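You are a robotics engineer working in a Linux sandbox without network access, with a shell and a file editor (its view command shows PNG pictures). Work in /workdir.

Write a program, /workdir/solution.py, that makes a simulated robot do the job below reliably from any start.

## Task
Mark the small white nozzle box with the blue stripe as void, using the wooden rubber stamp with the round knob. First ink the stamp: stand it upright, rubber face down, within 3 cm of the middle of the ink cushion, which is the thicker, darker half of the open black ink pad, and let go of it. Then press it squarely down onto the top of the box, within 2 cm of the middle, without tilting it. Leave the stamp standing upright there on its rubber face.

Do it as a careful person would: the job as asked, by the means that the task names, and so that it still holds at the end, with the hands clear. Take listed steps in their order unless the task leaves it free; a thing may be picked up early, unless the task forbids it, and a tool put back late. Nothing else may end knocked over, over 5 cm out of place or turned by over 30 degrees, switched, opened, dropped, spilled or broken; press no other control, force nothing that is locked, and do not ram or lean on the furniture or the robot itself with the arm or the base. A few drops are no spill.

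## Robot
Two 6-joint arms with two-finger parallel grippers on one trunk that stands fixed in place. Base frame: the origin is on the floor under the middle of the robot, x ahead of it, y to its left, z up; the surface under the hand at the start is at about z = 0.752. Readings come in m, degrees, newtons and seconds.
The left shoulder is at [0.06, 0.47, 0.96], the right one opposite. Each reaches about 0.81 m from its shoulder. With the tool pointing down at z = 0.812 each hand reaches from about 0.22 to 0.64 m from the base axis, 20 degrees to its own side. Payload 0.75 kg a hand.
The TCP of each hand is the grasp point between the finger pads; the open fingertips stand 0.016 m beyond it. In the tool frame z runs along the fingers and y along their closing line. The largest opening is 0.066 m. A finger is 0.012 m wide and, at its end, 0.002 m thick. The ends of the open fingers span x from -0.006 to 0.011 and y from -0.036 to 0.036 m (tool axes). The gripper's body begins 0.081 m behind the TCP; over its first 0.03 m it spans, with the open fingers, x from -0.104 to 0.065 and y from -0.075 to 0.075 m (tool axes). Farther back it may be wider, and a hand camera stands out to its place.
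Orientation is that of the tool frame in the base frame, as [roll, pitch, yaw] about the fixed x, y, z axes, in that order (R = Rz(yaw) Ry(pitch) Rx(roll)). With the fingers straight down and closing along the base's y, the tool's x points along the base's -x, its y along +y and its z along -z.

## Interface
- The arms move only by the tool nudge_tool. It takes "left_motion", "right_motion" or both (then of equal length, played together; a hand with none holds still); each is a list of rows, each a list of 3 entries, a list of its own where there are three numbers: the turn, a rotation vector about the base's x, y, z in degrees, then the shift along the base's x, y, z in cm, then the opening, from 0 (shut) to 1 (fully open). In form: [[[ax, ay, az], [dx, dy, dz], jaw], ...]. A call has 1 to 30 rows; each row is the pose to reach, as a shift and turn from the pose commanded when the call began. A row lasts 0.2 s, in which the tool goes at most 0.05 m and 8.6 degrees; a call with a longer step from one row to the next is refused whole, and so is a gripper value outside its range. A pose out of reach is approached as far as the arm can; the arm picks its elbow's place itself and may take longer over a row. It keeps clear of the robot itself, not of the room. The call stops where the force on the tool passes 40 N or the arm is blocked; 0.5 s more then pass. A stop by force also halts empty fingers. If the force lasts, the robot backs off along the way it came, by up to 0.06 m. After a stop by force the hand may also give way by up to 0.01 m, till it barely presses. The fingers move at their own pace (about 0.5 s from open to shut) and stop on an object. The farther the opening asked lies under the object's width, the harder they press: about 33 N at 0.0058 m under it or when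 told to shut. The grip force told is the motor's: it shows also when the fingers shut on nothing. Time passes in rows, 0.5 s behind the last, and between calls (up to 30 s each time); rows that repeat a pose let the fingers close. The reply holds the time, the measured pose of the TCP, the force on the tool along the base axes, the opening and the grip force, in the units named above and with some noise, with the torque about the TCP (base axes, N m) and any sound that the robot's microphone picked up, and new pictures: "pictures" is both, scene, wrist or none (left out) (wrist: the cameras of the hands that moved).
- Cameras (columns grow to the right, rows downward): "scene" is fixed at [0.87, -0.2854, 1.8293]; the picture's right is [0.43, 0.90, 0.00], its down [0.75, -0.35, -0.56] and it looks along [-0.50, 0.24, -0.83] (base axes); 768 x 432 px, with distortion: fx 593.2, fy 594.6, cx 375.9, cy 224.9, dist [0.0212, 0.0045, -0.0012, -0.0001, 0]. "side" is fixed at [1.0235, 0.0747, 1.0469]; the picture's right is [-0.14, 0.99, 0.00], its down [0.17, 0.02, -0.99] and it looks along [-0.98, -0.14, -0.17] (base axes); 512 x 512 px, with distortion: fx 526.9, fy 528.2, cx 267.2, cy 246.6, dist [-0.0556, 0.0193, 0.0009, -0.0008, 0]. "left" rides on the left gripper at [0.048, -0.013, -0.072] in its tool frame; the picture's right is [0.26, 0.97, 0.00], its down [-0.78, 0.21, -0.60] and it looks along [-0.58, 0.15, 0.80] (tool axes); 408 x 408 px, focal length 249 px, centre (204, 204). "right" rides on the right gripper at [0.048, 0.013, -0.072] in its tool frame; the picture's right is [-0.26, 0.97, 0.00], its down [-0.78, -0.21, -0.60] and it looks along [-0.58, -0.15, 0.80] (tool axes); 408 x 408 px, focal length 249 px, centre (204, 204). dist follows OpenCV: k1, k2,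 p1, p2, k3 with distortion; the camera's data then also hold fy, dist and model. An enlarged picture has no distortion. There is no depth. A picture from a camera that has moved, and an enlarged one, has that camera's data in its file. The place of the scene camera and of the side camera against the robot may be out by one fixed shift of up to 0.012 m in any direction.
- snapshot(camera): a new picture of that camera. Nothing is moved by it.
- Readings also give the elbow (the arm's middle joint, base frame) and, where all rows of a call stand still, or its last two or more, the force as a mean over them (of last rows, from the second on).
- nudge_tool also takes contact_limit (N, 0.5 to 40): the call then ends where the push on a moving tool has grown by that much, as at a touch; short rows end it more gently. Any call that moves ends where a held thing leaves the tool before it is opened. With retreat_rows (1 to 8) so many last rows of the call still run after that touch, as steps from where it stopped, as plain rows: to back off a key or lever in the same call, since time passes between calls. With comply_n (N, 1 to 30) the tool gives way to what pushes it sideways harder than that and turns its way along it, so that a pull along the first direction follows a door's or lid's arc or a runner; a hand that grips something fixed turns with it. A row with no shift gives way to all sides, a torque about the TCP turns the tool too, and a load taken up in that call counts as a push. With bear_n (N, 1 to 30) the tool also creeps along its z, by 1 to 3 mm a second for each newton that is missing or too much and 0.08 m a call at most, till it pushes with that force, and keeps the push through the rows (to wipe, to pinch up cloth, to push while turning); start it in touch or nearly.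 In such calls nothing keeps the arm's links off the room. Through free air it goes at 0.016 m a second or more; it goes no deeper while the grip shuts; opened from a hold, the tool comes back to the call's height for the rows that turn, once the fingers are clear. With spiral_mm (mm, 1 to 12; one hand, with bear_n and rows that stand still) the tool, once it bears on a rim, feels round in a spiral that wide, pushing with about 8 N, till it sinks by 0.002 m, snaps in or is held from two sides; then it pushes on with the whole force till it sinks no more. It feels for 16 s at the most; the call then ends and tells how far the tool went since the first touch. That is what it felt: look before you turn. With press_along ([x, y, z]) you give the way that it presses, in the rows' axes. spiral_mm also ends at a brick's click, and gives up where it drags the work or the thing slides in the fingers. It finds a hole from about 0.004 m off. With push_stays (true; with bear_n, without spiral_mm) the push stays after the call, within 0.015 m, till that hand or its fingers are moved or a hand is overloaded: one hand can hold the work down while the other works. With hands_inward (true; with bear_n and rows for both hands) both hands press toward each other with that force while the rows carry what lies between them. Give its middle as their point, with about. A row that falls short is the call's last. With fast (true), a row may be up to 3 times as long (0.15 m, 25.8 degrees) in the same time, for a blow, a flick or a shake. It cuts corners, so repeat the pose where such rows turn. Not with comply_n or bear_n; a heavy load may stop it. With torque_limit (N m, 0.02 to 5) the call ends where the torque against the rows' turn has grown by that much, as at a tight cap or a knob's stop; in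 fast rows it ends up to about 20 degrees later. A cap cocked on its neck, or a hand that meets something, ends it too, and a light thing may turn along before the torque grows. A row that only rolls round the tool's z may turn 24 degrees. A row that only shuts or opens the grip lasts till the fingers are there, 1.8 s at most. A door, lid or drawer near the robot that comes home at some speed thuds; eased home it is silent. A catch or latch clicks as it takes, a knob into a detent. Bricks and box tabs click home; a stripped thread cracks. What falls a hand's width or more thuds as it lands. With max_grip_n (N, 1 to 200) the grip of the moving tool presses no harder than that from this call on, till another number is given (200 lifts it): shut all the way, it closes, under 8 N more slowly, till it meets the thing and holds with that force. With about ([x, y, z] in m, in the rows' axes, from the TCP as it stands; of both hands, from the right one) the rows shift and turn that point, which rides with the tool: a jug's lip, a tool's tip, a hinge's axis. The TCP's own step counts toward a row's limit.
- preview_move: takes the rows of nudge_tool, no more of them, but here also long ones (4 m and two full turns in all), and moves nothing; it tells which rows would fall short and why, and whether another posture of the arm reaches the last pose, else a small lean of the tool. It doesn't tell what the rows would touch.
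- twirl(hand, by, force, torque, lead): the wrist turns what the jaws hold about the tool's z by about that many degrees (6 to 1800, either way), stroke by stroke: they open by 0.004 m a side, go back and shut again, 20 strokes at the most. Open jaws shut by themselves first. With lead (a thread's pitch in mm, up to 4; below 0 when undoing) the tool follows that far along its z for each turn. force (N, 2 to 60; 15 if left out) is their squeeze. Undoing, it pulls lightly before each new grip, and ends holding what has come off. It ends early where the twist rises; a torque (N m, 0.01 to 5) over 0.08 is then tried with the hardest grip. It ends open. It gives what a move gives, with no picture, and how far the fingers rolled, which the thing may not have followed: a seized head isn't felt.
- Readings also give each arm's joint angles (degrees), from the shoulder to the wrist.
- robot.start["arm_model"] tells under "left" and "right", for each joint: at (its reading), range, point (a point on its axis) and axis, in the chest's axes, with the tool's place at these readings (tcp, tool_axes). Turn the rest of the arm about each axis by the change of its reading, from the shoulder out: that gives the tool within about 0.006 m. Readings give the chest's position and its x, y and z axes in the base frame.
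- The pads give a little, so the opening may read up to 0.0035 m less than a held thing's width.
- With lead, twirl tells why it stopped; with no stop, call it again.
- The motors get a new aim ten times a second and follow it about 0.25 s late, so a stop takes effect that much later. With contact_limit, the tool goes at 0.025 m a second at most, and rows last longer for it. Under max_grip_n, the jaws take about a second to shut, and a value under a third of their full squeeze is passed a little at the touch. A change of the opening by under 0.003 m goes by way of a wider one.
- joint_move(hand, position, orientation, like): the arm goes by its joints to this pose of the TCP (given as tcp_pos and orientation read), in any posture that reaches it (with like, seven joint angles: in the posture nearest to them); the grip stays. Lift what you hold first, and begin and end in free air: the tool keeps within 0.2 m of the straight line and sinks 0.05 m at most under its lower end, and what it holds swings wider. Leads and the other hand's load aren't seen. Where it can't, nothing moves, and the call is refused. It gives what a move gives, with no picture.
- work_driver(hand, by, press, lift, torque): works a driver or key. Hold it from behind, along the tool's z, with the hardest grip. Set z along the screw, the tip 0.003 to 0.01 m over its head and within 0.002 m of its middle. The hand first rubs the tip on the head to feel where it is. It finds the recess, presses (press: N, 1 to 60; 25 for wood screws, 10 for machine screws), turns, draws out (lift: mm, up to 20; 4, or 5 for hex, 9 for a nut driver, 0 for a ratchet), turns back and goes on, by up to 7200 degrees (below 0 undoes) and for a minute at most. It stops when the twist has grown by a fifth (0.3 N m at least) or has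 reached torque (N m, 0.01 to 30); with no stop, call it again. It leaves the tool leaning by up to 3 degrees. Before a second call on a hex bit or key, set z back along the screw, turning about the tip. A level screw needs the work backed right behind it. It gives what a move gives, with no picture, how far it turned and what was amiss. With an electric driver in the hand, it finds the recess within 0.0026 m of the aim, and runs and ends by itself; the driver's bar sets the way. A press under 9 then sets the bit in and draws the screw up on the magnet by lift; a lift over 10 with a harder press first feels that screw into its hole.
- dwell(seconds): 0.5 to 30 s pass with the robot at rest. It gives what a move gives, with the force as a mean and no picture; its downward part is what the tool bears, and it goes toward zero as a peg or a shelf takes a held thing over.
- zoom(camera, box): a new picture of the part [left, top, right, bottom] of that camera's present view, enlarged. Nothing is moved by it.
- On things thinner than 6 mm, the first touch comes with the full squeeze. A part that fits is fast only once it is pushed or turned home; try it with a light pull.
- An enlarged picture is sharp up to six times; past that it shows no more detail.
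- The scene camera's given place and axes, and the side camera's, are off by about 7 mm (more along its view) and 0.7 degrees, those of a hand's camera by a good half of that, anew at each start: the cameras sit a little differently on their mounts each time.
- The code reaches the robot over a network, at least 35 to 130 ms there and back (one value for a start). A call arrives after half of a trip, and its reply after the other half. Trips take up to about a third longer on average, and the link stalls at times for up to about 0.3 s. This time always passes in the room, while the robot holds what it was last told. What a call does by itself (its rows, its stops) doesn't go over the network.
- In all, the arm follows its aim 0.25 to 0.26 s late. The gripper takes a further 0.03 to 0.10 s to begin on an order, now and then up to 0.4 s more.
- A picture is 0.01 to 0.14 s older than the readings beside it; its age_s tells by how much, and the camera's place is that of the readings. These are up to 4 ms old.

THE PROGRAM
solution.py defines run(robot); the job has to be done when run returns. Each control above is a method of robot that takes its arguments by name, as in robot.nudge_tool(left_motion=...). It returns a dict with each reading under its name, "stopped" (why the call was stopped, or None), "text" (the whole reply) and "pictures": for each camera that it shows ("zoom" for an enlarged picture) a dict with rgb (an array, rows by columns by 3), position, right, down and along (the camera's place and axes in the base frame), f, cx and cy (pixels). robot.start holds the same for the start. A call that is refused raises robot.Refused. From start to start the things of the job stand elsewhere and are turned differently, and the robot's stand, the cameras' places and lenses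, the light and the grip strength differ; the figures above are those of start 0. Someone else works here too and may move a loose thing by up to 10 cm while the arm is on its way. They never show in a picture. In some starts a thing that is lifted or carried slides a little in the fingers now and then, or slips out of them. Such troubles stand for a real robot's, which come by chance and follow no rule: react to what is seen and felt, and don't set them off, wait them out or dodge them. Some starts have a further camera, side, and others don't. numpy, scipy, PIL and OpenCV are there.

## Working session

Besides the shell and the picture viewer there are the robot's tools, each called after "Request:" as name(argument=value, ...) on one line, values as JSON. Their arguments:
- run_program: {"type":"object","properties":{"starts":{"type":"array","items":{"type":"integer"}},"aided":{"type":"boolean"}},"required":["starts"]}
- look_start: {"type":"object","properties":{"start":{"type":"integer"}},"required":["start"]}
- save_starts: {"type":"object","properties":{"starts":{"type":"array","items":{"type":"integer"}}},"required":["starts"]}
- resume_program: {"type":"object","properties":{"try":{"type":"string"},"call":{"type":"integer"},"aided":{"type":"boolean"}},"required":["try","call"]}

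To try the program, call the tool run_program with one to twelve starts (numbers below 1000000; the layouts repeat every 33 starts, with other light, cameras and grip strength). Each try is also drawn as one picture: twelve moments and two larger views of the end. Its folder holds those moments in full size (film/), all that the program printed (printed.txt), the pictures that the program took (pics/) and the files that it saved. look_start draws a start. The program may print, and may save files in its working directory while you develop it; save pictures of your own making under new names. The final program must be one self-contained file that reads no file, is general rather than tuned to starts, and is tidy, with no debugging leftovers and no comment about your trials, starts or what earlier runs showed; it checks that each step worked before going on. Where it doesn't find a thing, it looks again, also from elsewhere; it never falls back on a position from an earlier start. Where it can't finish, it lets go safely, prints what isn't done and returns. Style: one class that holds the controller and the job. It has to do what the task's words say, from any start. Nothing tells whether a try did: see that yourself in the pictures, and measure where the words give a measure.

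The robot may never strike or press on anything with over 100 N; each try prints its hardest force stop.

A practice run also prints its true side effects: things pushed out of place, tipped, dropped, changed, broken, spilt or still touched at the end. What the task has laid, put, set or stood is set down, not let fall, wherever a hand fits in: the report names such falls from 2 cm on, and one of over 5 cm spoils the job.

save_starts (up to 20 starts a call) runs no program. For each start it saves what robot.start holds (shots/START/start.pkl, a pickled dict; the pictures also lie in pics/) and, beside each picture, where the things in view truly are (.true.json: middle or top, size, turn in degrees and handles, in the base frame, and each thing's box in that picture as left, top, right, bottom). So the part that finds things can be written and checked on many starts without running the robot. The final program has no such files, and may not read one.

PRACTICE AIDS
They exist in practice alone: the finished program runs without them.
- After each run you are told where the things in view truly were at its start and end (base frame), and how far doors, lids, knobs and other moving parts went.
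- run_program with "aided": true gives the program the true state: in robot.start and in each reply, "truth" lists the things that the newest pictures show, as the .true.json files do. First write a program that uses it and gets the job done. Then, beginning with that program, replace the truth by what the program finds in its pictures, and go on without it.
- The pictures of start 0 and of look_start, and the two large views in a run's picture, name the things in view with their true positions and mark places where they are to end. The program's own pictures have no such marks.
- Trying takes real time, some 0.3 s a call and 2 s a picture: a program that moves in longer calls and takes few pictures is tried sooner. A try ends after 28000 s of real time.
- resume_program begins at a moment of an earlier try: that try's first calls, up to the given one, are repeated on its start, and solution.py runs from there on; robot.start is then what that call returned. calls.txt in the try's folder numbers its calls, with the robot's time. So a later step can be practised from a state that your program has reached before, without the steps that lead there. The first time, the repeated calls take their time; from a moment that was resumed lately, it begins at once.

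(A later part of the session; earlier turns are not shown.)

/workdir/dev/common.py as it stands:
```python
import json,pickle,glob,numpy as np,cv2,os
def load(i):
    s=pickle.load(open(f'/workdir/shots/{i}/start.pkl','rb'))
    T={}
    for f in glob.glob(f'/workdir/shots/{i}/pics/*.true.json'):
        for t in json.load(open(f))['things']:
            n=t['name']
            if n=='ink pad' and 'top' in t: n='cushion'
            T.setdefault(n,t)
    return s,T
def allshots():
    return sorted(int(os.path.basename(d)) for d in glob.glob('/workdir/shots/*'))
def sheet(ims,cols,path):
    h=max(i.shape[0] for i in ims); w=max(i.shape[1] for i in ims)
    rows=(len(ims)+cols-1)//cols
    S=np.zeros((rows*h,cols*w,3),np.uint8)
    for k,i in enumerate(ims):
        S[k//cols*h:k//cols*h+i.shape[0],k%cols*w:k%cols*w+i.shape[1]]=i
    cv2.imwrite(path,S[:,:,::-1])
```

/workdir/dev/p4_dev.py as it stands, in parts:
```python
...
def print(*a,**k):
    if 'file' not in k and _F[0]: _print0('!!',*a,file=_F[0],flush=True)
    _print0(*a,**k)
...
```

Request:
run_program(starts=[273,275,298,304,309,310], aided=true)

```text
start 273: the program ran to its end; ended at 446 s after 115 calls; force stops 0; side effects: none; picture: runs/025_start273/film.png
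truly, at the start (base frame, m): rubber stamp middle [0.351, 0.085, 0.791], turned -90.0 degrees; ink pad top [0.447, -0.23, 0.766], turned -36.0 degrees; nozzle box middle [0.443, -0.408, 0.777], turned 155.0 degrees; probe switch middle [0.44, 0.148, 0.789], turned to -0.0 degrees (shut 0.0, open 60.0); laser height probe middle [0.496, 0.148, 0.767], turned 0.0 degrees; ink pad middle [0.468, -0.2, 0.76], turned -36.0 degrees; clear spatter guard middle [0.667, -0.35, 0.787], turned -90.0 degrees
truly, at the end (base frame, m): rubber stamp middle [0.443, -0.409, 0.841], turned 154.0 degrees; ink pad top [0.447, -0.229, 0.766], turned -35.0 degrees; nozzle box middle [0.443, -0.408, 0.777], turned 155.0 degrees; ink pad middle [0.468, -0.2, 0.76], turned -35.0 degrees; probe switch middle [0.44, 0.148, 0.789], turned to -0.0 degrees (shut 0.0, open 60.0); laser height probe middle [0.496, 0.148, 0.767], turned 0.0 degrees
truly, parts that move: probe switch turns from 0 (shut) to 60 (open) degrees: -0 at the start, -0 to -0 on the way, -0 at the end; pendant mode switch turns from 0 (shut) to 60 (open) degrees: 0 at the start, 0 to 0 on the way, 0 at the end; pendant enabling button slides from 0 (shut) to 3 (open) mm: -0 at the start, -0 to -0 on the way, -0 at the end; pendant stop button slides from 0 (shut) to 6 (open) mm: 0 at the start, 0 to 0 on the way, 0 at the end; vise screw turns from 0 (shut) to 360 (open) degrees: 0 at the start, 0 to 0 on the way, 0 at the end; vise jaw slides from -70 (shut) to 36 (open) mm: 0 at the start, 0 to 0 on the way, 0 at the end; HOLD key slides from 0 (shut) to 2 (open) mm: -0 at the start, -0 to -0 on the way, -0 at the end; RUN key slides from 0 (shut) to 2 (open) mm: -0 at the start, -0 to -0 on the way, -0 at the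 end
FAULT far 1
relocated left 0.959931088596881
calls 115 views 42 cpu 228

start 275: the program ran to its end; ended at 300 s after 109 calls; force stops 0; side effects: none; picture: runs/025_start275/film.png
truly, at the start (base frame, m): rubber stamp middle [0.435, 0.083, 0.791], turned -90.0 degrees; ink pad top [0.353, -0.001, 0.766], turned 112.0 degrees; nozzle box middle [0.358, -0.207, 0.777], turned 114.0 degrees; ink pad middle [0.319, -0.014, 0.76], turned 112.0 degrees; probe switch middle [0.443, 0.27, 0.789], turned to -0.0 degrees (shut 0.0, open 60.0); clear spatter guard middle [0.717, -0.35, 0.787], turned -90.0 degrees; laser height probe middle [0.499, 0.27, 0.767], turned 0.0 degrees
truly, at the end (base frame, m): rubber stamp middle [0.361, -0.206, 0.841], turned 115.0 degrees; ink pad top [0.353, 0.0, 0.766], turned 112.0 degrees; nozzle box middle [0.358, -0.207, 0.777], turned 114.0 degrees; probe switch middle [0.443, 0.27, 0.789], turned to -0.0 degrees (shut 0.0, open 60.0); GAS key middle [0.503, 0.579, 0.812], slid to -0.0 (shut 0.0, open 0.002); HOLD key middle [0.521, 0.556, 0.812], slid to -0.0 (shut 0.0, open 0.002); CLEAR key middle [0.486, 0.601, 0.812], slid to -0.0 (shut 0.0, open 0.002); RUN key middle [0.539, 0.534, 0.812], slid to -0.0 (shut 0.0, open 0.002); pendant enabling button middle [0.555, 0.445, 0.796], slid to -0.0 (shut 0.0, open 0.003); DEL key middle [0.526, 0.597, 0.812], slid to -0.0 (shut 0.0, open 0.002); laser height probe middle [0.499, 0.27, 0.767], turned 0.0 degrees; REC key middle [0.544, 0.574, 0.812], slid to -0.0 (shut 0.0, open 0.002); HOME key middle [0.509, 0.619, 0.812], slid to -0.0 (shut 0.0, open 0.002); pendant stop button middle [0.611, 0.421, 0.836], slid to 0.0 (shut 0.0, open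 0.006); SPEED key middle [0.561, 0.552, 0.812], slid to -0.0 (shut 0.0, open 0.002); Y plus key middle [0.549, 0.614, 0.812], slid to -0.0 (shut 0.0, open 0.002)
truly, parts that move: probe switch turns from 0 (shut) to 60 (open) degrees: -0 at the start, -0 to -0 on the way, -0 at the end; GAS key slides from 0 (shut) to 2 (open) mm: -0 at the start, -0 to -0 on the way, -0 at the end; HOLD key slides from 0 (shut) to 2 (open) mm: -0 at the start, -0 to -0 on the way, -0 at the end; CLEAR key slides from 0 (shut) to 2 (open) mm: -0 at the start, -0 to -0 on the way, -0 at the end; RUN key slides from 0 (shut) to 2 (open) mm: -0 at the start, -0 to -0 on the way, -0 at the end; pendant enabling button slides from 0 (shut) to 3 (open) mm: -0 at the start, -0 to -0 on the way, -0 at the end; DEL key slides from 0 (shut) to 2 (open) mm: -0 at the start, -0 to -0 on the way, -0 at the end; REC key slides from 0 (shut) to 2 (open) mm: -0 at the start, -0 to -0 on the way, -0 at the end
FAULT near 0
relocated left 0.17453292519943098
calls 109 views 37 cpu 119

start 298: the program ran to its end; ended at 371 s after 88 calls; force stops 0; side effects: stamp tipped; stamp was not pressed home; picture: runs/025_start298/film.png
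truly, at the start (base frame, m): rubber stamp middle [0.214, -0.033, 0.791], turned -90.0 degrees; ink pad top [0.425, -0.206, 0.766], turned -3.0 degrees; nozzle box middle [0.417, -0.338, 0.777], turned -162.0 degrees; probe switch middle [0.363, 0.17, 0.789], turned to -0.0 degrees (shut 0.0, open 60.0); ink pad middle [0.427, -0.17, 0.76], turned -3.0 degrees; laser height probe middle [0.419, 0.17, 0.767], turned 0.0 degrees; clear spatter guard middle [0.667, -0.45, 0.787], turned -90.0 degrees
truly, at the end (base frame, m): rubber stamp middle [0.363, -0.126, 0.77], turned 71.0 degrees; ink pad top [0.426, -0.207, 0.766], turned -3.0 degrees; nozzle box middle [0.417, -0.338, 0.777], turned -162.0 degrees; probe switch middle [0.363, 0.17, 0.789], turned to -0.0 degrees (shut 0.0, open 60.0); laser height probe middle [0.419, 0.17, 0.767], turned 0.0 degrees; ink pad middle [0.427, -0.171, 0.76], turned -3.0 degrees
truly, parts that move: probe switch turns from 0 (shut) to 60 (open) degrees: -0 at the start, -0 to -0 on the way, -0 at the end; pendant stop button slides from 0 (shut) to 6 (open) mm: 0 at the start, 0 to 0 on the way, 0 at the end; CLEAR key slides from 0 (shut) to 2 (open) mm: -0 at the start, -0 to -0 on the way, -0 at the end; GAS key slides from 0 (shut) to 2 (open) mm: -0 at the start, -0 to -0 on the way, -0 at the end; HOLD key slides from 0 (shut) to 2 (open) mm: -0 at the start, -0 to -0 on the way, -0 at the end; HOME key slides from 0 (shut) to 2 (open) mm: -0 at the start, -0 to -0 on the way, -0 at the end; RUN key slides from 0 (shut) to 2 (open) mm: -0 at the start, -0 to -0 on the way, -0 at the end; DEL key slides from 0 (shut) to 2 (open) mm: -0 at the start, -0 to -0 on the way, -0 at the end
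FAULT far 1
relocated right 0.9599310885968806
Setback: the ink cushion was not seen past the stamp
Setback: the place is out of reach with this hold
Setback: the place is out of reach with this hold
Setback: the place is out of reach with this hold
Setback: the place is out of reach with this hold
Setback: the place is out of reach with this hold
Setback: the place is out of reach with this hold
Setback: the place is out of reach with this hold
Setback: the place is out of reach with this hold
Setback: the place is out of reach with this hold
Setback: the place is out of reach with this hold
Not done: the stamp has not been pressed onto the ink cushion.
Not done: the stamp has not been pressed onto the nozzle box.
calls 88 views 30 cpu 181

start 304: the program ran to its end; ended at 21 s after 6 calls; force stops 0; side effects: none; picture: runs/025_start304/film.png
truly, at the start (base frame, m): rubber stamp middle [0.576, 0.029, 0.791], turned -90.0 degrees; ink pad top [0.447, -0.022, 0.766], turned -168.0 degrees; nozzle box middle [0.53, -0.267, 0.777], turned -16.0 degrees; HOME key middle [0.459, 0.569, 0.812], slid to -0.0 (shut 0.0, open 0.002); CLEAR key middle [0.436, 0.551, 0.812], slid to -0.0 (shut 0.0, open 0.002); Z plus key middle [0.482, 0.587, 0.812], slid to -0.0 (shut 0.0, open 0.002); Z minus key middle [0.504, 0.605, 0.812], slid to -0.0 (shut 0.0, open 0.002); DEL key middle [0.476, 0.547, 0.812], slid to -0.0 (shut 0.0, open 0.002); GAS key middle [0.453, 0.529, 0.812], slid to -0.0 (shut 0.0, open 0.002); Y plus key middle [0.499, 0.564, 0.812], slid to -0.0 (shut 0.0, open 0.002); Y minus key middle [0.522, 0.582, 0.812], slid to -0.0 (shut 0.0, open 0.002); REC key middle [0.494, 0.524, 0.812], slid to -0.0 (shut 0.0, open 0.002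); HOLD key middle [0.471, 0.506, 0.812], slid to -0.0 (shut 0.0, open 0.002); X plus key middle [0.517, 0.542, 0.812], slid to -0.0 (shut 0.0, open 0.002); X minus key middle [0.54, 0.56, 0.812], slid to -0.0 (shut 0.0, open 0.002); SPEED key middle [0.511, 0.502, 0.812], slid to -0.0 (shut 0.0, open 0.002)
truly, at the end (base frame, m): rubber stamp middle [0.576, 0.029, 0.791], turned -90.0 degrees; ink pad top [0.447, -0.022, 0.766], turned -168.0 degrees; nozzle box middle [0.53, -0.267, 0.777], turned -16.0 degrees; ink pad middle [0.455, -0.057, 0.76], turned -168.0 degrees; GAS key middle [0.453, 0.529, 0.812], slid to -0.0 (shut 0.0, open 0.002); CLEAR key middle [0.436, 0.551, 0.812], slid to -0.0 (shut 0.0, open 0.002); HOLD key middle [0.471, 0.506, 0.812], slid to -0.0 (shut 0.0, open 0.002); RUN key middle [0.489, 0.484, 0.812], slid to -0.0 (shut 0.0, open 0.002); probe switch middle [0.56, 0.22, 0.789], turned to -0.0 degrees (shut 0.0, open 60.0); DEL key middle [0.476, 0.547, 0.812], slid to -0.0 (shut 0.0, open 0.002); HOME key middle [0.459, 0.569, 0.812], slid to -0.0 (shut 0.0, open 0.002); REC key middle [0.494, 0.524, 0.812], slid to -0.0 (shut 0.0, open 0.002); pendant enabling button middle [0.505, 0.395, 0.796], slid to -0.0 (shut 0.0, open 0.003); SPEED key middle [0.511, 0.502, 0.812], slid to -0.0 (shut 0.0, open 0.002); pendant stop button middle [0.561, 0.371, 0.836], slid to 0.0 (shut 0.0, open 0.006); laser height probe middle [0.616, 0.22, 0.767], turned 0.0 degrees
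truly, parts that move: HOME key slides from 0 (shut) to 2 (open) mm: -0 at the start, -0 to -0 on the way, -0 at the end; CLEAR key slides from 0 (shut) to 2 (open) mm: -0 at the start, -0 to -0 on the way, -0 at the end; Z plus key slides from 0 (shut) to 2 (open) mm: -0 at the start, -0 to -0 on the way, -0 at the end; Z minus key slides from 0 (shut) to 2 (open) mm: -0 at the start, -0 to -0 on the way, -0 at the end; DEL key slides from 0 (shut) to 2 (open) mm: -0 at the start, -0 to -0 on the way, -0 at the end; GAS key slides from 0 (shut) to 2 (open) mm: -0 at the start, -0 to -0 on the way, -0 at the end; Y plus key slides from 0 (shut) to 2 (open) mm: -0 at the start, -0 to -0 on the way, -0 at the end; Y minus key slides from 0 (shut) to 2 (open) mm: -0 at the start, -0 to -0 on the way, -0 at the end
FAULT near 1
EXC AttributeError("'NoneType' object has no attribute 'tool'")
calls 6 views 5 cpu 14

start 309: the program ran to its end; ended at 365 s after 106 calls; force stops 0; side effects: none; picture: runs/025_start309/film.png
truly, at the start (base frame, m): rubber stamp middle [0.301, 0.033, 0.791], turned -90.0 degrees; ink pad top [0.444, 0.099, 0.766], turned 169.0 degrees; nozzle box middle [0.397, -0.279, 0.777], turned -84.0 degrees; ink pad middle [0.437, 0.064, 0.76], turned 169.0 degrees; probe switch middle [0.351, 0.27, 0.789], turned to -0.0 degrees (shut 0.0, open 60.0); laser height probe middle [0.407, 0.27, 0.767], turned 0.0 degrees
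truly, at the end (base frame, m): rubber stamp middle [0.396, -0.278, 0.841], turned 93.0 degrees; ink pad top [0.444, 0.099, 0.766], turned 169.0 degrees; nozzle box middle [0.397, -0.279, 0.777], turned -84.0 degrees; probe switch middle [0.351, 0.27, 0.789], turned to -0.0 degrees (shut 0.0, open 60.0); HOLD key middle [0.471, 0.556, 0.812], slid to -0.0 (shut 0.0, open 0.002); RUN key middle [0.489, 0.534, 0.812], slid to -0.0 (shut 0.0, open 0.002); GAS key middle [0.453, 0.579, 0.812], slid to -0.0 (shut 0.0, open 0.002); pendant enabling button middle [0.505, 0.445, 0.796], slid to -0.0 (shut 0.0, open 0.003); CLEAR key middle [0.436, 0.601, 0.812], slid to -0.0 (shut 0.0, open 0.002); laser height probe middle [0.407, 0.27, 0.767], turned 0.0 degrees; pendant stop button middle [0.561, 0.421, 0.836], slid to 0.0 (shut 0.0, open 0.006); REC key middle [0.494, 0.574, 0.812], slid to -0.0 (shut 0.0, open 0.002); SPEED key middle [0.511, 0.552, 0.812], slid to -0.0 (shut 0.0, open 0.002); DEL key middle [0.476, 0.597, 0.812], slid to -0.0 (shut 0.0, open 0.002); HOME key middle [0.459, 0.619, 0.812], slid to -0.0 (shut 0.0, open 0.002); X plus key middle [0.517, 0.592, 0.812], slid to -0.0 (shut 0.0, open 0.002)
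truly, parts that move: probe switch turns from 0 (shut) to 60 (open) degrees: -0 at the start, -0 to -0 on the way, -0 at the end; HOLD key slides from 0 (shut) to 2 (open) mm: -0 at the start, -0 to -0 on the way, -0 at the end; RUN key slides from 0 (shut) to 2 (open) mm: -0 at the start, -0 to -0 on the way, -0 at the end; GAS key slides from 0 (shut) to 2 (open) mm: -0 at the start, -0 to -0 on the way, -0 at the end; pendant enabling button slides from 0 (shut) to 3 (open) mm: -0 at the start, -0 to -0 on the way, -0 at the end; CLEAR key slides from 0 (shut) to 2 (open) mm: -0 at the start, -0 to -0 on the way, -0 at the end; pendant stop button slides from 0 (shut) to 6 (open) mm: 0 at the start, 0 to 0 on the way, 0 at the end; REC key slides from 0 (shut) to 2 (open) mm: -0 at the start, -0 to -0 on the way, -0 at the end
FAULT near 1
Setback: the stamp left the fingers
calls 106 views 34 cpu 145

start 310: the program ran to its end; ended at 642 s after 146 calls; force stops 1, the hardest at 40 N; side effects: stamp tipped; stamp was not pressed home; picture: runs/025_start310/film.png
truly, at the start (base frame, m): rubber stamp middle [0.27, 0.142, 0.791], turned -90.0 degrees; ink pad top [0.378, -0.079, 0.766], turned 110.0 degrees; nozzle box middle [0.21, -0.271, 0.777], turned -88.0 degrees; ink pad middle [0.344, -0.091, 0.76], turned 110.0 degrees; clear spatter guard middle [0.667, -0.4, 0.787], turned -90.0 degrees; laser height probe middle [0.3, 0.22, 0.767], turned 0.0 degrees; probe switch middle [0.244, 0.22, 0.789], turned to -0.0 degrees (shut 0.0, open 60.0); monitor power button middle [0.845, -0.366, 0.81], slid to -0.0 (shut 0.0, open 0.002); pendant stop button middle [0.56, 0.371, 0.836], slid to 0.0 (shut 0.0, open 0.006)
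truly, at the end (base frame, m): rubber stamp middle [0.685, -0.063, 0.768], turned 30.0 degrees; ink pad top [0.378, -0.079, 0.766], turned 110.0 degrees; nozzle box middle [0.21, -0.271, 0.777], turned -88.0 degrees; probe switch middle [0.244, 0.22, 0.789], turned to -0.0 degrees (shut 0.0, open 60.0); pendant stop button middle [0.56, 0.371, 0.836], slid to 0.0 (shut 0.0, open 0.006); laser height probe middle [0.3, 0.22, 0.767], turned 0.0 degrees; clear spatter guard middle [0.667, -0.4, 0.787], turned -90.0 degrees
truly, parts that move: probe switch turns from 0 (shut) to 60 (open) degrees: -0 at the start, -0 to -0 on the way, -0 at the end; monitor power button slides from 0 (shut) to 2 (open) mm: -0 at the start, -0 to -0 on the way, -0 at the end; pendant stop button slides from 0 (shut) to 6 (open) mm: 0 at the start, 0 to 0 on the way, 0 at the end; pendant mode switch turns from 0 (shut) to 60 (open) degrees: 0 at the start, 0 to 0 on the way, 0 at the end; vise jaw slides from -70 (shut) to 36 (open) mm: 0 at the start, 0 to 0 on the way, 0 at the end; pendant enabling button slides from 0 (shut) to 3 (open) mm: -0 at the start, -0 to -0 on the way, -0 at the end; MOTOR key slides from 0 (shut) to 2 (open) mm: -0 at the start, -0 to -0 on the way, -0 at the end; vise screw turns from 0 (shut) to 360 (open) degrees: 0 at the start, 0 to 0 on the way, 0 at the end
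FAULT far 1
relocated left 0.959931088596881
Setback: the stamp left the fingers
Setback: the right hand was stopped in row 3 (right hand): the force on the tool passed its limit at 40 N (the readings are from after the stop); the commanded pose is now the measured one
Setback: the hands cannot bring the stamp to the ink cushion
Setback: the hands cannot bring the stamp to the ink cushion
Setback: the hands cannot bring the stamp to the ink cushion
Setback: the hands cannot bring the stamp to the ink cushion
Setback: the hands cannot bring the stamp to the ink cushion
Setback: the hands cannot bring the stamp to the ink cushion
Setback: the hands cannot bring the stamp to the ink cushion
Setback: the hands cannot bring the stamp to the ink cushion
Not done: the stamp has not been pressed onto the ink cushion.
Not done: the stamp has not been pressed onto the nozzle box.
calls 146 views 54 cpu 288
```

```bash
cd /workdir; for r in 309 310; do echo == $r; n=$(grep -n "left the fingers" runs/025_start$r/trace.txt | head -1 | cut -d: -f1); sed -n "$((n-22)),$((n+2))p" runs/025_start$r/trace.txt | grep -v best_grasp | cut -c1-260; done
```

```text
== 309
  #10 t37.8 l n1 d[0,0,0] -> [305,31,918] F[2,-2,6] w65.9 g0 J[-2,81,-30]   
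    view5 l grid 52 err [-4,-3,-3] [-3,1,2]
    fit_stamp [303,34,753] y90 t0.3 ov0.91 sh1.00 TRUE [301,33,791] y-90.0 t0 (0.4s)
  #11 t41.1 l n5 d[2,4,-64] -> [306,32,853] F[1,-4,6] w65.9 g0 J[-3,70,-30]   
  #12 t42.0 l n1 d[0,0,0] -> [306,33,853] F[1,-2,6] w65.9 g0 J[-3,70,-30]   
    view6 l grid 47 err [-3,-4,-1] [-3,1,3]
    fit_stamp [303,35,754] y90 t0.3 ov0.92 sh1.00 TRUE [301,33,791] y-90.0 t0 (0.7s)
  #13 t45.1 l n4 d[1,2,-39] -> [307,35,813] F[2,-5,6] w65.9 g0 J[-3,65,-30]   
  #14 t45.9 l n1 d[0,0,0] -> [307,35,813] F[2,-2,6] w65.9 g0 J[-3,65,-30]   
    view7 l grid 32 err [-3,-4,-2] [-3,1,3]
    fit_stamp [303,35,753] y90 t0.2 ov0.92 sh1.00 TRUE [301,33,791] y-90.0 t0 (0.7s)
  #15 t49.0 l n3 d[0,0,0] -> [307,36,812] F[-1,3,6] w28.0 g21 J[-3,65,-30]   {'max_grip_n': 200}
  #16 t49.8 l n1 d[0,0,0] -> [307,36,812] F[-1,3,6] w28.0 g21 J[-3,65,-30]   
    view8 l grid None err [-3,-4,-2] [-3,1,3]
    fit_stamp [303,35,753] y90 t0.9 ov0.92 sh0.85 TRUE [302,33,791] y-90.0 t1 (0.8s)
  #17 t53.5 l n10 d[0,0,105] -> [305,40,891] F[2,-2,-9] w28.0 g21 J[-3,80,-31]   
  #18 t55.0 l n4 d[2,-5,26] -> [308,35,917] F[0,0,-9] w28.0 g21 J[-3,80,-31]   
SET_DOWN
HOVER
  #19 t60.0 l n22 d[-104,32,0] -> [207,62,927] F[6,-18,-3] w28.0 g21 J[-6,78,71]   
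  #20 t62.2 l n8 d[-2,4,-81] -> [221,64,876] F[13,-11,17] w26.7 g21 J[-4,60,70]   
  #21 t63.4 l n5 d[-16,3,-30] -> [206,69,842] F[11,-2,6] w0.0 g15 J[-2,60,70]   
!! Setback: the stamp left the fingers
ADVANCE
LET_GO
== 310
PICK
  #49 t195.8 r n18 d[269,-47,8] -> [583,-58,966] F[4,6,6] w65.9 g0 J[-1,21,-1]   
  #50 t197.6 r n6 d[0,-3,-87] -> [580,-61,883] F[4,4,6] w65.9 g0 J[-2,8,0]   
  #51 t198.5 r n1 d[0,0,0] -> [580,-61,883] F[4,3,6] w65.9 g0 J[-2,8,0]   
    view18 r grid 37 err [-6,9,5] [1,-2,1]
    fit_stamp [636,1,750] y12 t0.3 ov0.90 sh0.61 TRUE [637,-2,791] y10.0 t0 (0.6s)
  #52 t201.4 r n6 d[39,35,-53] -> [618,-28,822] F[-24,-16,6] w65.9 g0 J[3,13,-3]   
  #53 t202.6 r n3 d[2,2,8] -> [619,-27,826] F[-22,-13,4] w65.9 g0 J[7,14,-7]   
  #54 t203.4 r n1 d[0,0,0] -> [619,-27,826] F[-20,-13,3] w65.9 g0 J[7,14,-7]   
    view19 r grid 17 err [-4,6,6] [1,-2,0]
    fit_stamp [636,1,751] y10 t0.4 ov0.93 sh0.89 TRUE [637,-2,791] y10.0 t0 (0.5s)
  #55 t205.6 r n4 d[25,25,-19] -> [646,-5,809] F[-31,-23,6] w65.9 g0 J[4,22,-5]   
  #56 t206.8 r n3 d[-2,2,-2] -> [644,-3,809] F[-15,-12,6] w65.9 g0 J[4,22,-4]   
  #57 t207.7 r n1 d[0,0,0] -> [644,-2,809] F[-14,-12,6] w65.9 g0 J[4,22,-4]   
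    view20 r grid 11 err [-5,6,5] [1,-2,1]
    fit_stamp [638,1,750] y11 t0.4 ov0.92 sh0.71 TRUE [637,-2,791] y10.0 t0 (0.9s)
  #58 t210.3 r n3 d[0,0,0] -> [644,-1,810] F[5,4,4] w27.9 g24 J[5,21,-5]   {'max_grip_n': 200}
  #59 t211.1 r n1 d[0,0,0] -> [644,-1,810] F[5,3,4] w27.9 g24 J[5,21,-5]   
    view21 r grid None err [-5,6,5] [1,-2,1]
    fit_stamp [638,2,750] y11 t1.5 ov0.92 sh0.60 TRUE [637,-2,791] y10.0 t1 (0.6s)
  #60 t214.7 r n9 d[0,0,100] -> [642,-2,870] F[-17,-13,-1] w0.0 g17 J[3,33,-3] stopped in row 9 (right hand): the held thing left the tool; the commanded pose is now the measured one  
!! Setback: the stamp left the fingers
ADVANCE
LET_GO
```

```bash
cd /workdir; grep -v "best_grasp None" runs/025_start298/trace.txt | sed -n '/RELAY/,/LOWER_HERE/p' | grep -v "^ADVANCE\|^SET_DOWN\|^HOVER" | cut -c1-150 | awk 'NR>22' | head -120
```

```text
    best_grasp left head-40 lean55 to [370,-84,752] y-0 t0.0 (0.4s)
    best_grasp right head40 lean0 to [423,-209,766] y-0 t0.0 (1.1s)
    best_grasp right head40 lean55 to [570,-134,752] y-0 t0.0 (0.2s)
    best_grasp right head30 lean25 to [423,-209,766] y-0 t0.0 (1.3s)
PICK
  #52 t188.7 r n17 d[262,-43,0] -> [574,-44,966] F[0,1,5] w65.9 g0 J[6,17,-3]   
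  #53 t190.6 r n6 d[2,-2,-91] -> [575,-44,875] F[2,1,5] w65.9 g0 J[23,6,-20]   
  #54 t191.4 r n1 d[0,0,0] -> [575,-44,875] F[2,1,5] w65.9 g0 J[23,6,-20]   
    view18 r grid 39 err [-10,4,-4] [-3,-1,2]
    fit_stamp [636,0,751] y141 t0.3 ov0.88 sh1.00 TRUE [637,3,791] y141.0 t0 (0.7s)
  #55 t194.2 r n5 d[48,22,-35] -> [621,-26,833] F[-20,-14,4] w65.9 g0 J[7,9,-4]   
  #56 t195.4 r n3 d[2,4,6] -> [624,-23,839] F[-20,-12,4] w65.9 g0 J[7,10,-4]   
  #57 t196.3 r n1 d[0,0,0] -> [624,-23,839] F[-18,-11,5] w65.9 g0 J[7,10,-4]   
    view19 r grid 17 err [-9,4,-4] [-3,-1,2]
    fit_stamp [636,1,750] y140 t0.5 ov0.86 sh0.98 TRUE [637,3,791] y141.0 t0 (0.7s)
  #58 t198.7 r n4 d[23,22,-23] -> [649,-1,816] F[-26,-18,5] w65.9 g0 J[5,18,-2]   
  #59 t199.5 r n1 d[0,0,0] -> [649,-1,816] F[-26,-17,6] w65.9 g0 J[5,18,-2]   
    view20 r grid None err [-9,3,-5] [-3,-2,2]
    fit_stamp [637,0,750] y139 t1.0 ov0.84 sh0.95 TRUE [637,3,791] y141.0 t0 (0.6s)
  #60 t201.7 r n3 d[0,0,0] -> [650,-1,816] F[-18,-15,5] w26.0 g33 J[4,18,-1]   {'max_grip_n': 200}
  #61 t202.5 r n1 d[0,0,0] -> [650,-1,816] F[-16,-13,5] w26.0 g33 J[4,18,-1]   
    view21 r grid None err [-9,3,-5] [-3,-2,2]
    fit_stamp [639,-2,750] y137 t2.3 ov0.86 sh0.88 TRUE [639,1,791] y140.0 t0 (0.7s)
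  #62 t205.9 r n10 d[0,0,104] -> [649,-2,885] F[-2,-2,-7] w26.0 g32 J[3,31,0]   
  #63 t207.6 r n5 d[0,1,35] -> [651,0,916] F[6,4,-8] w26.0 g32 J[3,31,0]   
STAMP_ON ink cushion
FIND_AGAIN ink cushion
  #64 t212.3 r n20 d[-239,-92,4] -> [414,-90,947] F[10,18,-5] w26.0 g33 J[-58,79,111]   
  #65 t213.7 r n4 d[-2,-2,-28] -> [409,-93,921] F[8,18,-5] w26.0 g33 J[-56,74,114]   
  #66 t214.6 r n1 d[0,0,0] -> [409,-93,921] F[7,18,-5] w26.0 g33 J[-56,74,114]   
    view22 r grid 35 err [-2,4,4] [-2,-3,2]
    fit_stamp [402,-85,863] y78 t3.0 ov0.73 sh0.86 TRUE [404,-82,905] y76.0 t2 (0.8s)
    fit_stamp [405,-87,862] y78 t3.9 ov0.73 sh0.85 TRUE [404,-82,905] y76.0 t2 (0.8s)
    fit_stamp [399,-84,864] y77 t8.6 ov0.72 sh0.87 TRUE [404,-82,905] y76.0 t2 (0.6s)
    fit_stamp [408,-89,861] y74 t10.3 ov0.70 sh0.86 TRUE [404,-82,905] y76.0 t2 (0.9s)
    fit_stamp [392,-81,866] y78 t17.9 ov0.71 sh0.88 TRUE [404,-82,905] y76.0 t2 (0.8s)
    fit_stamp [410,-90,861] y73 t15.3 ov0.68 sh0.87 TRUE [404,-82,905] y76.0 t2 (1.4s)
    fit_stamp [386,-78,869] y79 t26.2 ov0.72 sh0.89 TRUE [404,-82,905] y76.0 t2 (0.9s)
    fit_stamp [445,-113,885] y80 t48.9 ov0.55 sh0.85 TRUE [404,-82,905] y76.0 t2 (1.3s)
    fit_stamp [380,-75,871] y80 t33.0 ov0.67 sh0.89 TRUE [404,-82,905] y76.0 t2 (0.9s)
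    fit_stamp [452,-115,896] y80 t62.5 ov0.61 sh0.75 TRUE [404,-82,905] y76.0 t2 (0.7s)
    fit_stamp [376,-74,873] y81 t38.0 ov0.64 sh0.89 TRUE [404,-82,905] y76.0 t2 (1.0s)
    find_flat ion h0.01 [411,-206,766] y-5 t0.0 m1.2 sh0.26 TRUE [425,-206,766] y-3.0 tNone (0.1s)
    find_flat ion h0.13 [429,-338,766] y110 t0.0 m4.7 sh0.12 TRUE [425,-206,766] y-3.0 tNone (0.9s)
  #67 t228.2 r n6 d[26,0,-9] -> [436,-93,910] F[8,16,-6] w26.0 g32 J[-66,57,113]   
  #68 t229.0 r n1 d[0,0,0] -> [436,-93,910] F[7,16,-6] w26.0 g32 J[-66,57,113]   
    view23 r grid 34 err [-4,6,5] [-2,-2,2]
    fit_stamp [428,-85,852] y94 t2.2 ov0.75 sh0.87 TRUE [429,-83,893] y92.0 t3 (0.6s)
    fit_stamp [432,-86,851] y92 t5.9 ov0.75 sh0.85 TRUE [429,-83,893] y92.0 t3 (0.7s)
    fit_stamp [423,-85,853] y95 t9.4 ov0.74 sh0.87 TRUE [429,-83,893] y92.0 t3 (0.8s)
    fit_stamp [436,-85,850] y92 t11.8 ov0.74 sh0.85 TRUE [429,-83,893] y92.0 t3 (0.9s)
    fit_stamp [415,-83,856] y96 t19.6 ov0.71 sh0.89 TRUE [429,-83,893] y92.0 t3 (0.8s)
    fit_stamp [439,-86,849] y92 t17.7 ov0.73 sh0.86 TRUE [429,-83,893] y92.0 t3 (0.9s)
    fit_stamp [406,-81,860] y98 t29.4 ov0.68 sh0.89 TRUE [429,-83,893] y92.0 t3 (1.0s)
    fit_stamp [442,-85,848] y92 t22.4 ov0.71 sh0.89 TRUE [429,-83,893] y92.0 t3 (1.1s)
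    fit_stamp [400,-81,862] y101 t36.3 ov0.66 sh0.90 TRUE [429,-83,893] y92.0 t3 (1.1s)
    fit_stamp [480,-103,881] y103 t57.6 ov0.52 sh0.81 TRUE [429,-83,893] y92.0 t3 (0.9s)
    fit_stamp [394,-82,864] y101 t45.0 ov0.63 sh0.90 TRUE [429,-83,893] y92.0 t3 (1.3s)
    find_flat ion h0.01 [426,-209,766] y-0 t0.0 m1.8 sh0.04 TRUE [425,-206,766] y-3.0 tNone (0.2s)
    find_flat ion h0.13 [444,-215,766] y90 t0.0 m2.0 sh0.01 TRUE [425,-206,766] y-3.0 tNone (1.0s)
    sweep 43 poses from [-66,57,113] zmin 0.910 (0.3s)
  #69 t247.8 r n30 d[-179,-176,30] -> [258,-268,956] F[11,8,0] w26.2 g33 J[21,86,-40]   
  #70 t251.6 r n16 d[79,30,-23] -> [336,-237,938] F[4,1,4] w26.2 g33 J[63,73,-122]   
  #71 t253.3 r n5 d[11,-7,-28] -> [348,-245,912] F[3,0,5] w26.2 g32 J[69,70,-134]   
  #72 t254.2 r n1 d[0,0,0] -> [347,-245,912] F[1,1,5] w26.2 g32 J[69,70,-134]   
    view24 r grid None err [-10,4,-4] [-3,-1,2]
    fit_stamp [336,-244,847] y-156 t2.1 ov0.83 sh0.85 TRUE [339,-249,885] y-156.0 t6 (1.2s)
    fit_stamp [335,-240,846] y-157 t8.0 ov0.83 sh0.84 TRUE [339,-249,885] y-156.0 t6 (1.2s)
    fit_stamp [337,-248,848] y-155 t6.7 ov0.80 sh0.86 TRUE [339,-249,885] y-156.0 t6 (1.1s)
    fit_stamp [334,-237,845] y-156 t13.1 ov0.82 sh0.83 TRUE [339,-249,885] y-156.0 t6 (1.0s)
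    fit_stamp [338,-256,851] y-153 t16.3 ov0.74 sh0.87 TRUE [339,-249,885] y-156.0 t6 (1.1s)
    fit_stamp [334,-234,845] y-158 t18.5 ov0.80 sh0.85 TRUE [339,-249,885] y-156.0 t6 (1.0s)
    fit_stamp [340,-266,854] y-150 t27.9 ov0.70 sh0.89 TRUE [339,-249,885] y-156.0 t6 (1.1s)
    fit_stamp [333,-233,845] y-158 t21.9 ov0.79 sh0.87 TRUE [339,-249,885] y-156.0 t6 (1.2s)
    fit_stamp [342,-271,855] y-147 t34.7 ov0.68 sh0.89 TRUE [339,-249,885] y-156.0 t6 (1.3s)
    fit_stamp [320,-194,878] y-156 t59.8 ov0.65 sh0.64 TRUE [339,-249,885] y-156.0 t6 (0.7s)
    fit_stamp [346,-276,858] y-146 t43.3 ov0.64 sh0.91 TRUE [339,-249,885] y-156.0 t6 (1.0s)
    find_flat ion h0.01 [414,-200,766] y-5 t0.0 m0.6 sh0.00 TRUE [425,-206,766] y-3.0 tNone (0.2s)
    find_flat ion h0.13 [375,-194,766] y170 t0.0 m0.9 sh0.00 TRUE [425,-206,766] y-3.0 tNone (1.1s)
  #73 t270.6 r n9 d[-64,-68,7] -> [284,-313,913] F[11,2,-8] w26.2 g32 J[62,75,-142]   
  #74 t271.5 r n1 d[0,0,0] -> [284,-313,913] F[11,2,-9] w26.2 g33 J[62,75,-142]   
    view25 r grid None err [-7,0,10] [-4,0,1]
    fit_stamp [275,-317,863] y-159 t3.7 ov0.83 sh0.83 TRUE [276,-317,888] y-157.0 t7 (0.9s)
    fit_stamp [274,-313,862] y-159 t7.3 ov0.83 sh0.82 TRUE [276,-317,888] y-157.0 t7 (0.8s)
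    fit_stamp [275,-321,864] y-158 t7.9 ov0.79 sh0.85 TRUE [276,-317,888] y-157.0 t7 (1.0s)
    fit_stamp [273,-310,861] y-160 t12.5 ov0.81 sh0.83 TRUE [276,-317,888] y-157.0 t7 (1.0s)
    fit_stamp [276,-329,867] y-155 t18.1 ov0.74 sh0.86 TRUE [276,-317,888] y-157.0 t7 (0.9s)
    fit_stamp [272,-308,861] y-161 t17.4 ov0.79 sh0.83 TRUE [276,-317,888] y-157.0 t7 (1.0s)
    fit_stamp [277,-338,870] y-153 t28.4 ov0.69 sh0.88 TRUE [276,-317,888] y-157.0 t7 (1.0s)
    fit_stamp [271,-304,860] y-162 t23.6 ov0.76 sh0.87 TRUE [276,-317,888] y-157.0 t7 (1.1s)
    fit_stamp [279,-344,872] y-151 t36.1 ov0.68 sh0.89 TRUE [276,-317,888] y-157.0 t7 (1.1s)
    fit_stamp [263,-265,894] y-160 t59.3 ov0.68 sh0.57 TRUE [276,-317,888] y-157.0 t7 (0.6s)
    fit_stamp [295,-367,885] y-129 t55.4 ov0.72 sh0.73 TRUE [276,-317,888] y-157.0 t7 (1.8s)
    find_flat ion h0.01 [432,-206,766] y-5 t0.0 m4.2 sh0.14 TRUE [425,-206,766] y-3.0 tNone (0.2s)
    find_flat ion h0.13 [423,-221,766] y-90 t0.0 m6.1 sh0.09 TRUE [425,-206,766] y-3.0 tNone (1.1s)
    sweep 52 poses from [62,75,-142] zmin 0.913 (0.5s)
  #75 t292.0 r n30 d[-84,-72,31] -> [197,-388,950] F[-7,-8,-2] w25.0 g29 J[-10,92,-1]   
  #76 t297.7 r n25 d[162,224,-29] -> [361,-166,917] F[-5,-12,2] w25.0 g29 J[-70,64,123]   
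  #77 t299.1 r n4 d[9,7,-12] -> [369,-154,907] F[-1,0,4] w25.0 g29 J[-74,60,133]   
  #78 t300.0 r n1 d[0,0,0] -> [369,-154,907] F[-2,0,4] w25.0 g29 J[-74,60,133]   
    view26 r grid 39 err [-4,6,5] [-2,-2,3]
    fit_stamp [376,-156,855] y90 t11.3 ov0.69 sh0.91 TRUE [371,-147,895] y84.0 t35 (1.3s)
    fit_stamp [389,-157,861] y91 t22.7 ov0.78 sh0.91 TRUE [371,-147,895] y84.0 t35 (1.3s)
    fit_stamp [367,-153,855] y92 t4.1 ov0.62 sh0.92 TRUE [371,-147,895] y84.0 t35 (1.4s)
    fit_stamp [393,-158,861] y91 t31.0 ov0.83 sh0.89 TRUE [371,-147,895] y84.0 t35 (0.9s)
    fit_stamp [349,-146,857] y92 t18.0 ov0.51 sh0.90 TRUE [371,-147,895] y84.0 t35 (1.3s)
    fit_stamp [394,-159,862] y91 t36.3 ov0.85 sh0.87 TRUE [371,-147,895] y84.0 t35 (0.9s)
    fit_stamp [331,-144,862] y93 t33.8 ov0.52 sh0.88 TRUE [371,-147,895] y84.0 t35 (1.2s)
    fit_stamp [394,-159,862] y90 t39.8 ov0.86 sh0.86 TRUE [371,-147,895] y84.0 t35 (0.9s)
    fit_stamp [323,-143,864] y95 t40.8 ov0.50 sh0.79 TRUE [371,-147,895] y84.0 t35 (1.2s)
    fit_stamp [395,-159,863] y91 t43.1 ov0.84 sh0.85 TRUE [371,-147,895] y84.0 t35 (0.9s)
    fit_stamp [314,-138,866] y96 t49.2 ov0.47 sh0.71 TRUE [371,-147,895] y84.0 t35 (1.2s)
    find_flat ion h0.01 [423,-212,766] y-0 t0.0 m13.3 sh0.36 TRUE [425,-206,766] y-3.0 tNone (0.2s)
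    find_flat ion h0.13 [423,-212,766] y-0 t0.0 m13.3 sh0.36 TRUE [425,-206,766] y-3.0 tNone (1.2s)
!! Setback: the ink cushion was not seen past the stamp
!! Setback: the place is out of reach with this hold
!! Setback: the place is out of reach with this hold
!! Setback: the place is out of reach with this hold
!! Setback: the place is out of reach with this hold
!! Setback: the place is out of reach with this hold
```

```bash
cd /workdir; grep -v "best_grasp None" runs/025_start310/trace.txt | sed -n '/#60 /,/#82 /p' | cut -c1-170; grep -n "" runs/025_start310/calls.txt | sed -n 56,62p; ls runs/025_start310/
```

```text
  #60 t214.7 r n9 d[0,0,100] -> [642,-2,870] F[-17,-13,-1] w0.0 g17 J[3,33,-3] stopped in row 9 (right hand): the held thing left the tool; the commanded pose is now the 
!! Setback: the stamp left the fingers
ADVANCE
LET_GO
  #61 t216.8 r n3 d[0,0,0] -> [641,-3,870] F[-7,-5,1] w65.7 g0 J[3,34,-3]   {'max_grip_n': 200}
  #62 t217.8 r n6 d[-42,-36,43] -> [632,-10,866] F[-29,-21,2] w65.7 g0 J[3,30,-3] stopped in row 3 (right hand): the force on the tool passed its limit at 40 N (the readi
!! Setback: the right hand was stopped in row 3 (right hand): the force on the tool passed its limit at 40 N (the readings are from after the stop); the commanded pose is
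ADVANCE
LET_GO
  #63 t219.7 r n6 d[-41,-36,44] -> [590,-44,884] F[24,18,-4] w65.7 g0 J[5,22,-5]   
  #64 t221.1 r n4 d[1,-1,27] -> [593,-46,912] F[21,17,-4] w65.7 g0 J[6,22,-6]   
  #65 t222.5 r n4 d[0,0,43] -> [594,-47,948] F[-2,-2,-9] w65.7 g0 J[4,29,-4]   
SEEK_FLAT ink cushion
  #66 t226.2 r n15 d[-231,-15,6] -> [366,-63,970] F[-2,-3,-10] w65.7 g0 J[1,90,2]   
  #67 t227.1 r n1 d[0,0,0] -> [366,-63,971] F[-1,-3,-10] w65.7 g0 J[1,90,2]   
    view22 r grid 78 err [-6,12,-7] [2,-1,1]
    find_stamp None (0.0s)
    find_flat ion h0.15 [378,-77,766] y110 t0.0 m20.1 sh1.00 TRUE [378,-79,766] y110.0 tNone (1.0s)
SEEK_STAMP
  #68 t231.6 r n11 d[157,14,-4] -> [516,-46,984] F[-14,-12,-2] w65.7 g0 J[-4,59,6]   
  #69 t232.4 r n1 d[0,0,0] -> [516,-46,984] F[-12,-12,-1] w65.7 g0 J[-4,59,6]   
    view23 r grid 62 err [-5,11,-1] [2,-2,1]
    find_stamp [664,-25,766] y30 t87.9 ov0.85 sh1.00 TRUE [685,-63,768] y30.0 t89 (5.8s)
RELAY
FREE_SPOTS
  #70 t244.1 r n22 d[-211,-385,67] -> [313,-427,1054] F[13,5,4] w65.7 g0 J[-1,90,-28]   
  #71 t248.9 l n21 d[9,-418,-92] -> [310,-1,960] F[-12,25,-7] w65.7 g0 J[1,90,1]   
  #72 t249.8 l n1 d[0,0,0] -> [310,-1,960] F[-12,24,-7] w65.7 g0 J[1,90,1]   
    view24 l grid 87 err [0,3,-4] [1,-1,0]
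  #73 t256.5 l n21 d[-10,418,93] -> [304,415,1054] F[12,-3,4] w65.7 g0 J[2,90,-29]   
  #74 t261.4 r n21 d[4,417,-93] -> [314,-17,959] F[-13,-26,-7] w65.7 g0 J[0,91,2]   
  #75 t262.2 r n1 d[0,0,0] -> [314,-17,960] F[-14,-24,-7] w65.7 g0 J[0,91,2]   
    view25 r grid 70 err [-7,12,-8] [3,-1,1]
    best_grasp right head70 lean10 to [378,-77,766] y110 t0.0 (4.2s)
    best_grasp right head60 lean18 to [378,-77,766] y110 t0.0 (2.4s)
    best_grasp right head90 lean10 to [378,-77,766] y110 t0.0 (2.3s)
    best_grasp right head60 lean25 to [378,-77,766] y110 t0.0 (3.1s)
    best_grasp right head70 lean10 to [378,-77,766] y110 t0.0 (1.7s)
    best_grasp right head80 lean0 to [378,-77,766] y110 t0.0 (1.4s)
    best_grasp right head40 lean18 to [378,-77,766] y110 t0.0 (1.9s)
    best_grasp right head70 lean0 to [378,-77,766] y110 t0.0 (1.4s)
!! Setback: the hands cannot bring the stamp to the ink cushion
ADVANCE
LET_GO
SEEK_FLAT ink cushion
  #76 t284.5 r n6 d[51,-52,8] -> [364,-65,952] F[18,24,4] w65.7 g0 J[-1,91,3]   
  #77 t285.3 r n1 d[0,0,0] -> [364,-65,952] F[14,18,1] w65.7 g0 J[-1,91,3]   
    view26 r grid 79 err [-7,12,-7] [3,-1,1]
    find_stamp None (0.0s)
    find_flat ion h0.15 [378,-77,766] y110 t0.0 m20.0 sh1.00 TRUE [378,-79,766] y110.0 tNone (1.1s)
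SEEK_STAMP
  #78 t290.2 r n12 d[206,-31,15] -> [569,-97,980] F[-23,-16,-5] w65.7 g0 J[-2,61,2]   
  #79 t291.1 r n1 d[0,0,0] -> [569,-97,981] F[-22,-15,-4] w65.7 g0 J[-2,61,2]   
    view27 r grid 51 err [-5,10,-1] [2,-2,1]
    find_stamp [662,-26,770] y-155 t91.2 ov0.86 sh1.00 TRUE [685,-63,768] y30.0 t89 (3.7s)
RELAY
FREE_SPOTS
  #80 t300.6 r n21 d[-264,-333,70] -> [312,-428,1054] F[14,3,5] w65.7 g0 J[0,90,-29]   
  #81 t305.5 l n21 d[9,-419,-92] -> [310,-4,961] F[-13,25,-7] w65.7 g0 J[0,91,2]   
  #82 t306.3 l n1 d[0,0,0] -> [310,-4,961] F[-12,24,-7] w65.7 g0 J[0,91,2]   
56:56 206.8 s nudge_tool
57:57 207.7 s nudge_tool
58:58 210.3 s nudge_tool
59:59 211.1 s nudge_tool
60:60 214.7 s nudge_tool
61:61 216.8 s nudge_tool
62:62 217.8 s nudge_tool
calls.txt
film
film.png
pics
printed.txt
solution.py
trace.txt
views.pkl
```

```bash
cd /workdir/dev; cat sv.py | head -30; OMP_NUM_THREADS=1 python3 sv.py 025_start310 20,21,23 3
```

```text
from common import *
import sys
from p2_vision import *
V=pickle.load(open(f'../runs/{sys.argv[1]}/views.pkl','rb')); ims=[]
for k in map(int,sys.argv[2].split(',')):
    v=V[k]; im=v.rgb.copy()
    cs,_=cv2.findContours(np.uint8(v.clear==0),cv2.RETR_LIST,cv2.CHAIN_APPROX_SIMPLE); cv2.drawContours(im,cs,-1,(255,0,0),1)
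    cv2.putText(im,str(k),(5,15),0,0.5,(255,255,0),1); ims.append(im)
sheet(ims,int(sys.argv[3]) if len(sys.argv)>3 else 3,'s1.png')
```

View /workdir/dev/s1.png

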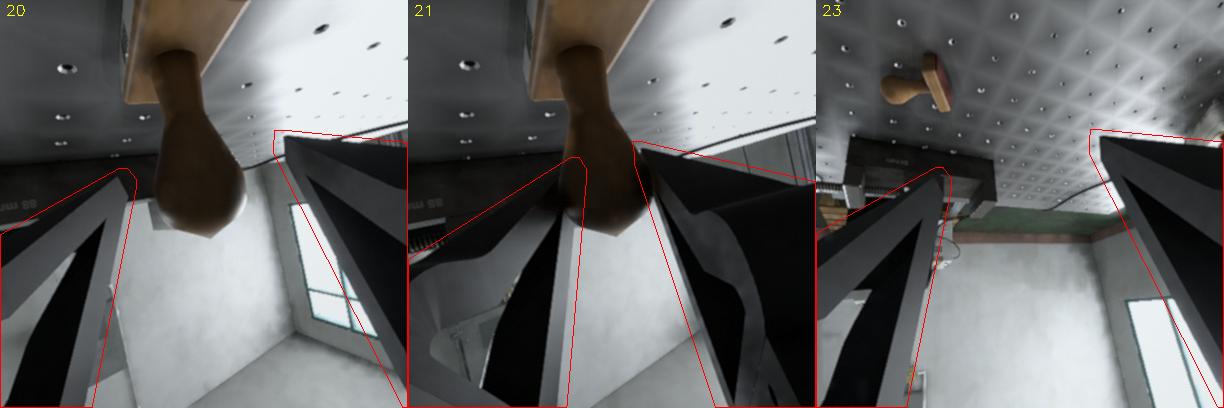

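```bash
cd /workdir; cat > solution.py <<'E'
import numpy as np
def run(robot):
    for k in range(10):
        r=robot.nudge_tool(right_motion=[[[0,0,0],[0,0,1.0],0.0]],pictures="wrist" if k<5 else "none")
        t=[x for x in r.get('truth',[]) if x['name']=='rubber stamp']
        print(np.round(np.array(r['right_tcp_pos'])*1000),r['right_gripper_width'],r['right_finger_force'],r['stopped'],t and (t[0]['centre'],t[0].get('tilt')))
E
```

```text
(no output)
```

Request:
resume_program(try="025_start310", call=59, aided=true)

```text
start 310: the program ran to its end; ended at 219 s after 10 calls; force stops 1, the hardest at 40 N; side effects: stamp is still touched; picture: runs/026_start310/film.png
truly, at the start (base frame, m): rubber stamp middle [0.27, 0.142, 0.791], turned -90.0 degrees; ink pad top [0.378, -0.079, 0.766], turned 110.0 degrees; nozzle box middle [0.21, -0.271, 0.777], turned -88.0 degrees; ink pad middle [0.344, -0.091, 0.76], turned 110.0 degrees; clear spatter guard middle [0.667, -0.4, 0.787], turned -90.0 degrees; laser height probe middle [0.3, 0.22, 0.767], turned 0.0 degrees; probe switch middle [0.244, 0.22, 0.789], turned to -0.0 degrees (shut 0.0, open 60.0); monitor power button middle [0.845, -0.366, 0.81], slid to -0.0 (shut 0.0, open 0.002); pendant stop button middle [0.56, 0.371, 0.836], slid to 0.0 (shut 0.0, open 0.006)
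truly, at the end (base frame, m): rubber stamp middle [0.629, -0.007, 0.82], turned 4.0 degrees; ink pad top [0.378, -0.079, 0.766], turned 110.0 degrees; nozzle box middle [0.21, -0.271, 0.777], turned -88.0 degrees; vise jaw middle [0.87, -0.025, 0.822], slid to 0.0 (shut -0.07, open 0.036); machine vise middle [0.87, -0.019, 0.798], turned -90.0 degrees; ink pad middle [0.344, -0.091, 0.76], turned 110.0 degrees; vise screw middle [0.87, -0.203, 0.821], turned to 0.0 degrees (shut 0.0, open 360.0); probe switch middle [0.244, 0.22, 0.789], turned to -0.0 degrees (shut 0.0, open 60.0); pendant stop button middle [0.56, 0.371, 0.836], slid to 0.0 (shut 0.0, open 0.006); laser height probe middle [0.3, 0.22, 0.767], turned 0.0 degrees; teach pendant middle [0.506, 0.539, 0.785], turned -142.0 degrees; clear spatter guard middle [0.667, -0.4, 0.787], turned -90.0 degrees; pendant mode switch middle [0.651, 0.438, 0.826], turned to 0.0 degrees (shut 0.0, open 60.0)
truly, parts that move: probe switch turns from 0 (shut) to 60 (open) degrees: -0 at the start, -0 to -0 on the way, -0 at the end; monitor power button slides from 0 (shut) to 2 (open) mm: -0 at the start, -0 to -0 on the way, -0 at the end; pendant stop button slides from 0 (shut) to 6 (open) mm: 0 at the start, 0 to 0 on the way, 0 at the end; pendant mode switch turns from 0 (shut) to 60 (open) degrees: 0 at the start, 0 to 0 on the way, 0 at the end; vise jaw slides from -70 (shut) to 36 (open) mm: 0 at the start, 0 to 0 on the way, 0 at the end; vise screw turns from 0 (shut) to 360 (open) degrees: 0 at the start, 0 to 0 on the way, 0 at the end
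[643.  -2. 809.] 0.0278 23.7 None ([0.635, -0.003, 0.791], 0)
[642.  -2. 809.] 0.0278 23.6 None ([0.634, -0.003, 0.791], 0)
[641.  -4. 809.] 0.0278 24.0 None ([0.632, -0.005, 0.791], 1)
[640.  -4. 811.] 0.0278 23.4 stopped in row 1 (right hand): the force on the tool passed its limit at 40 N (the readings are from after the stop); the commanded pose is now the measured one ([0.631, -0.005, 0.793], 1)
[639.  -4. 810.] 0.0278 23.9 None ([0.63, -0.006, 0.792], 2)
[638.  -5. 810.] 0.0278 24.0 None ([0.629, -0.007, 0.792], 2)
[636.  -6. 812.] 0.0287 0.6 None ([0.628, -0.007, 0.795], 0)
[636.  -6. 820.] 0.0277 23.4 None ([0.628, -0.007, 0.801], 1)
[637.  -6. 832.] 0.0277 24.1 None ([0.629, -0.007, 0.812], 1)
[637.  -6. 839.] 0.0277 23.9 None ([0.628, -0.007, 0.819], 0)
```

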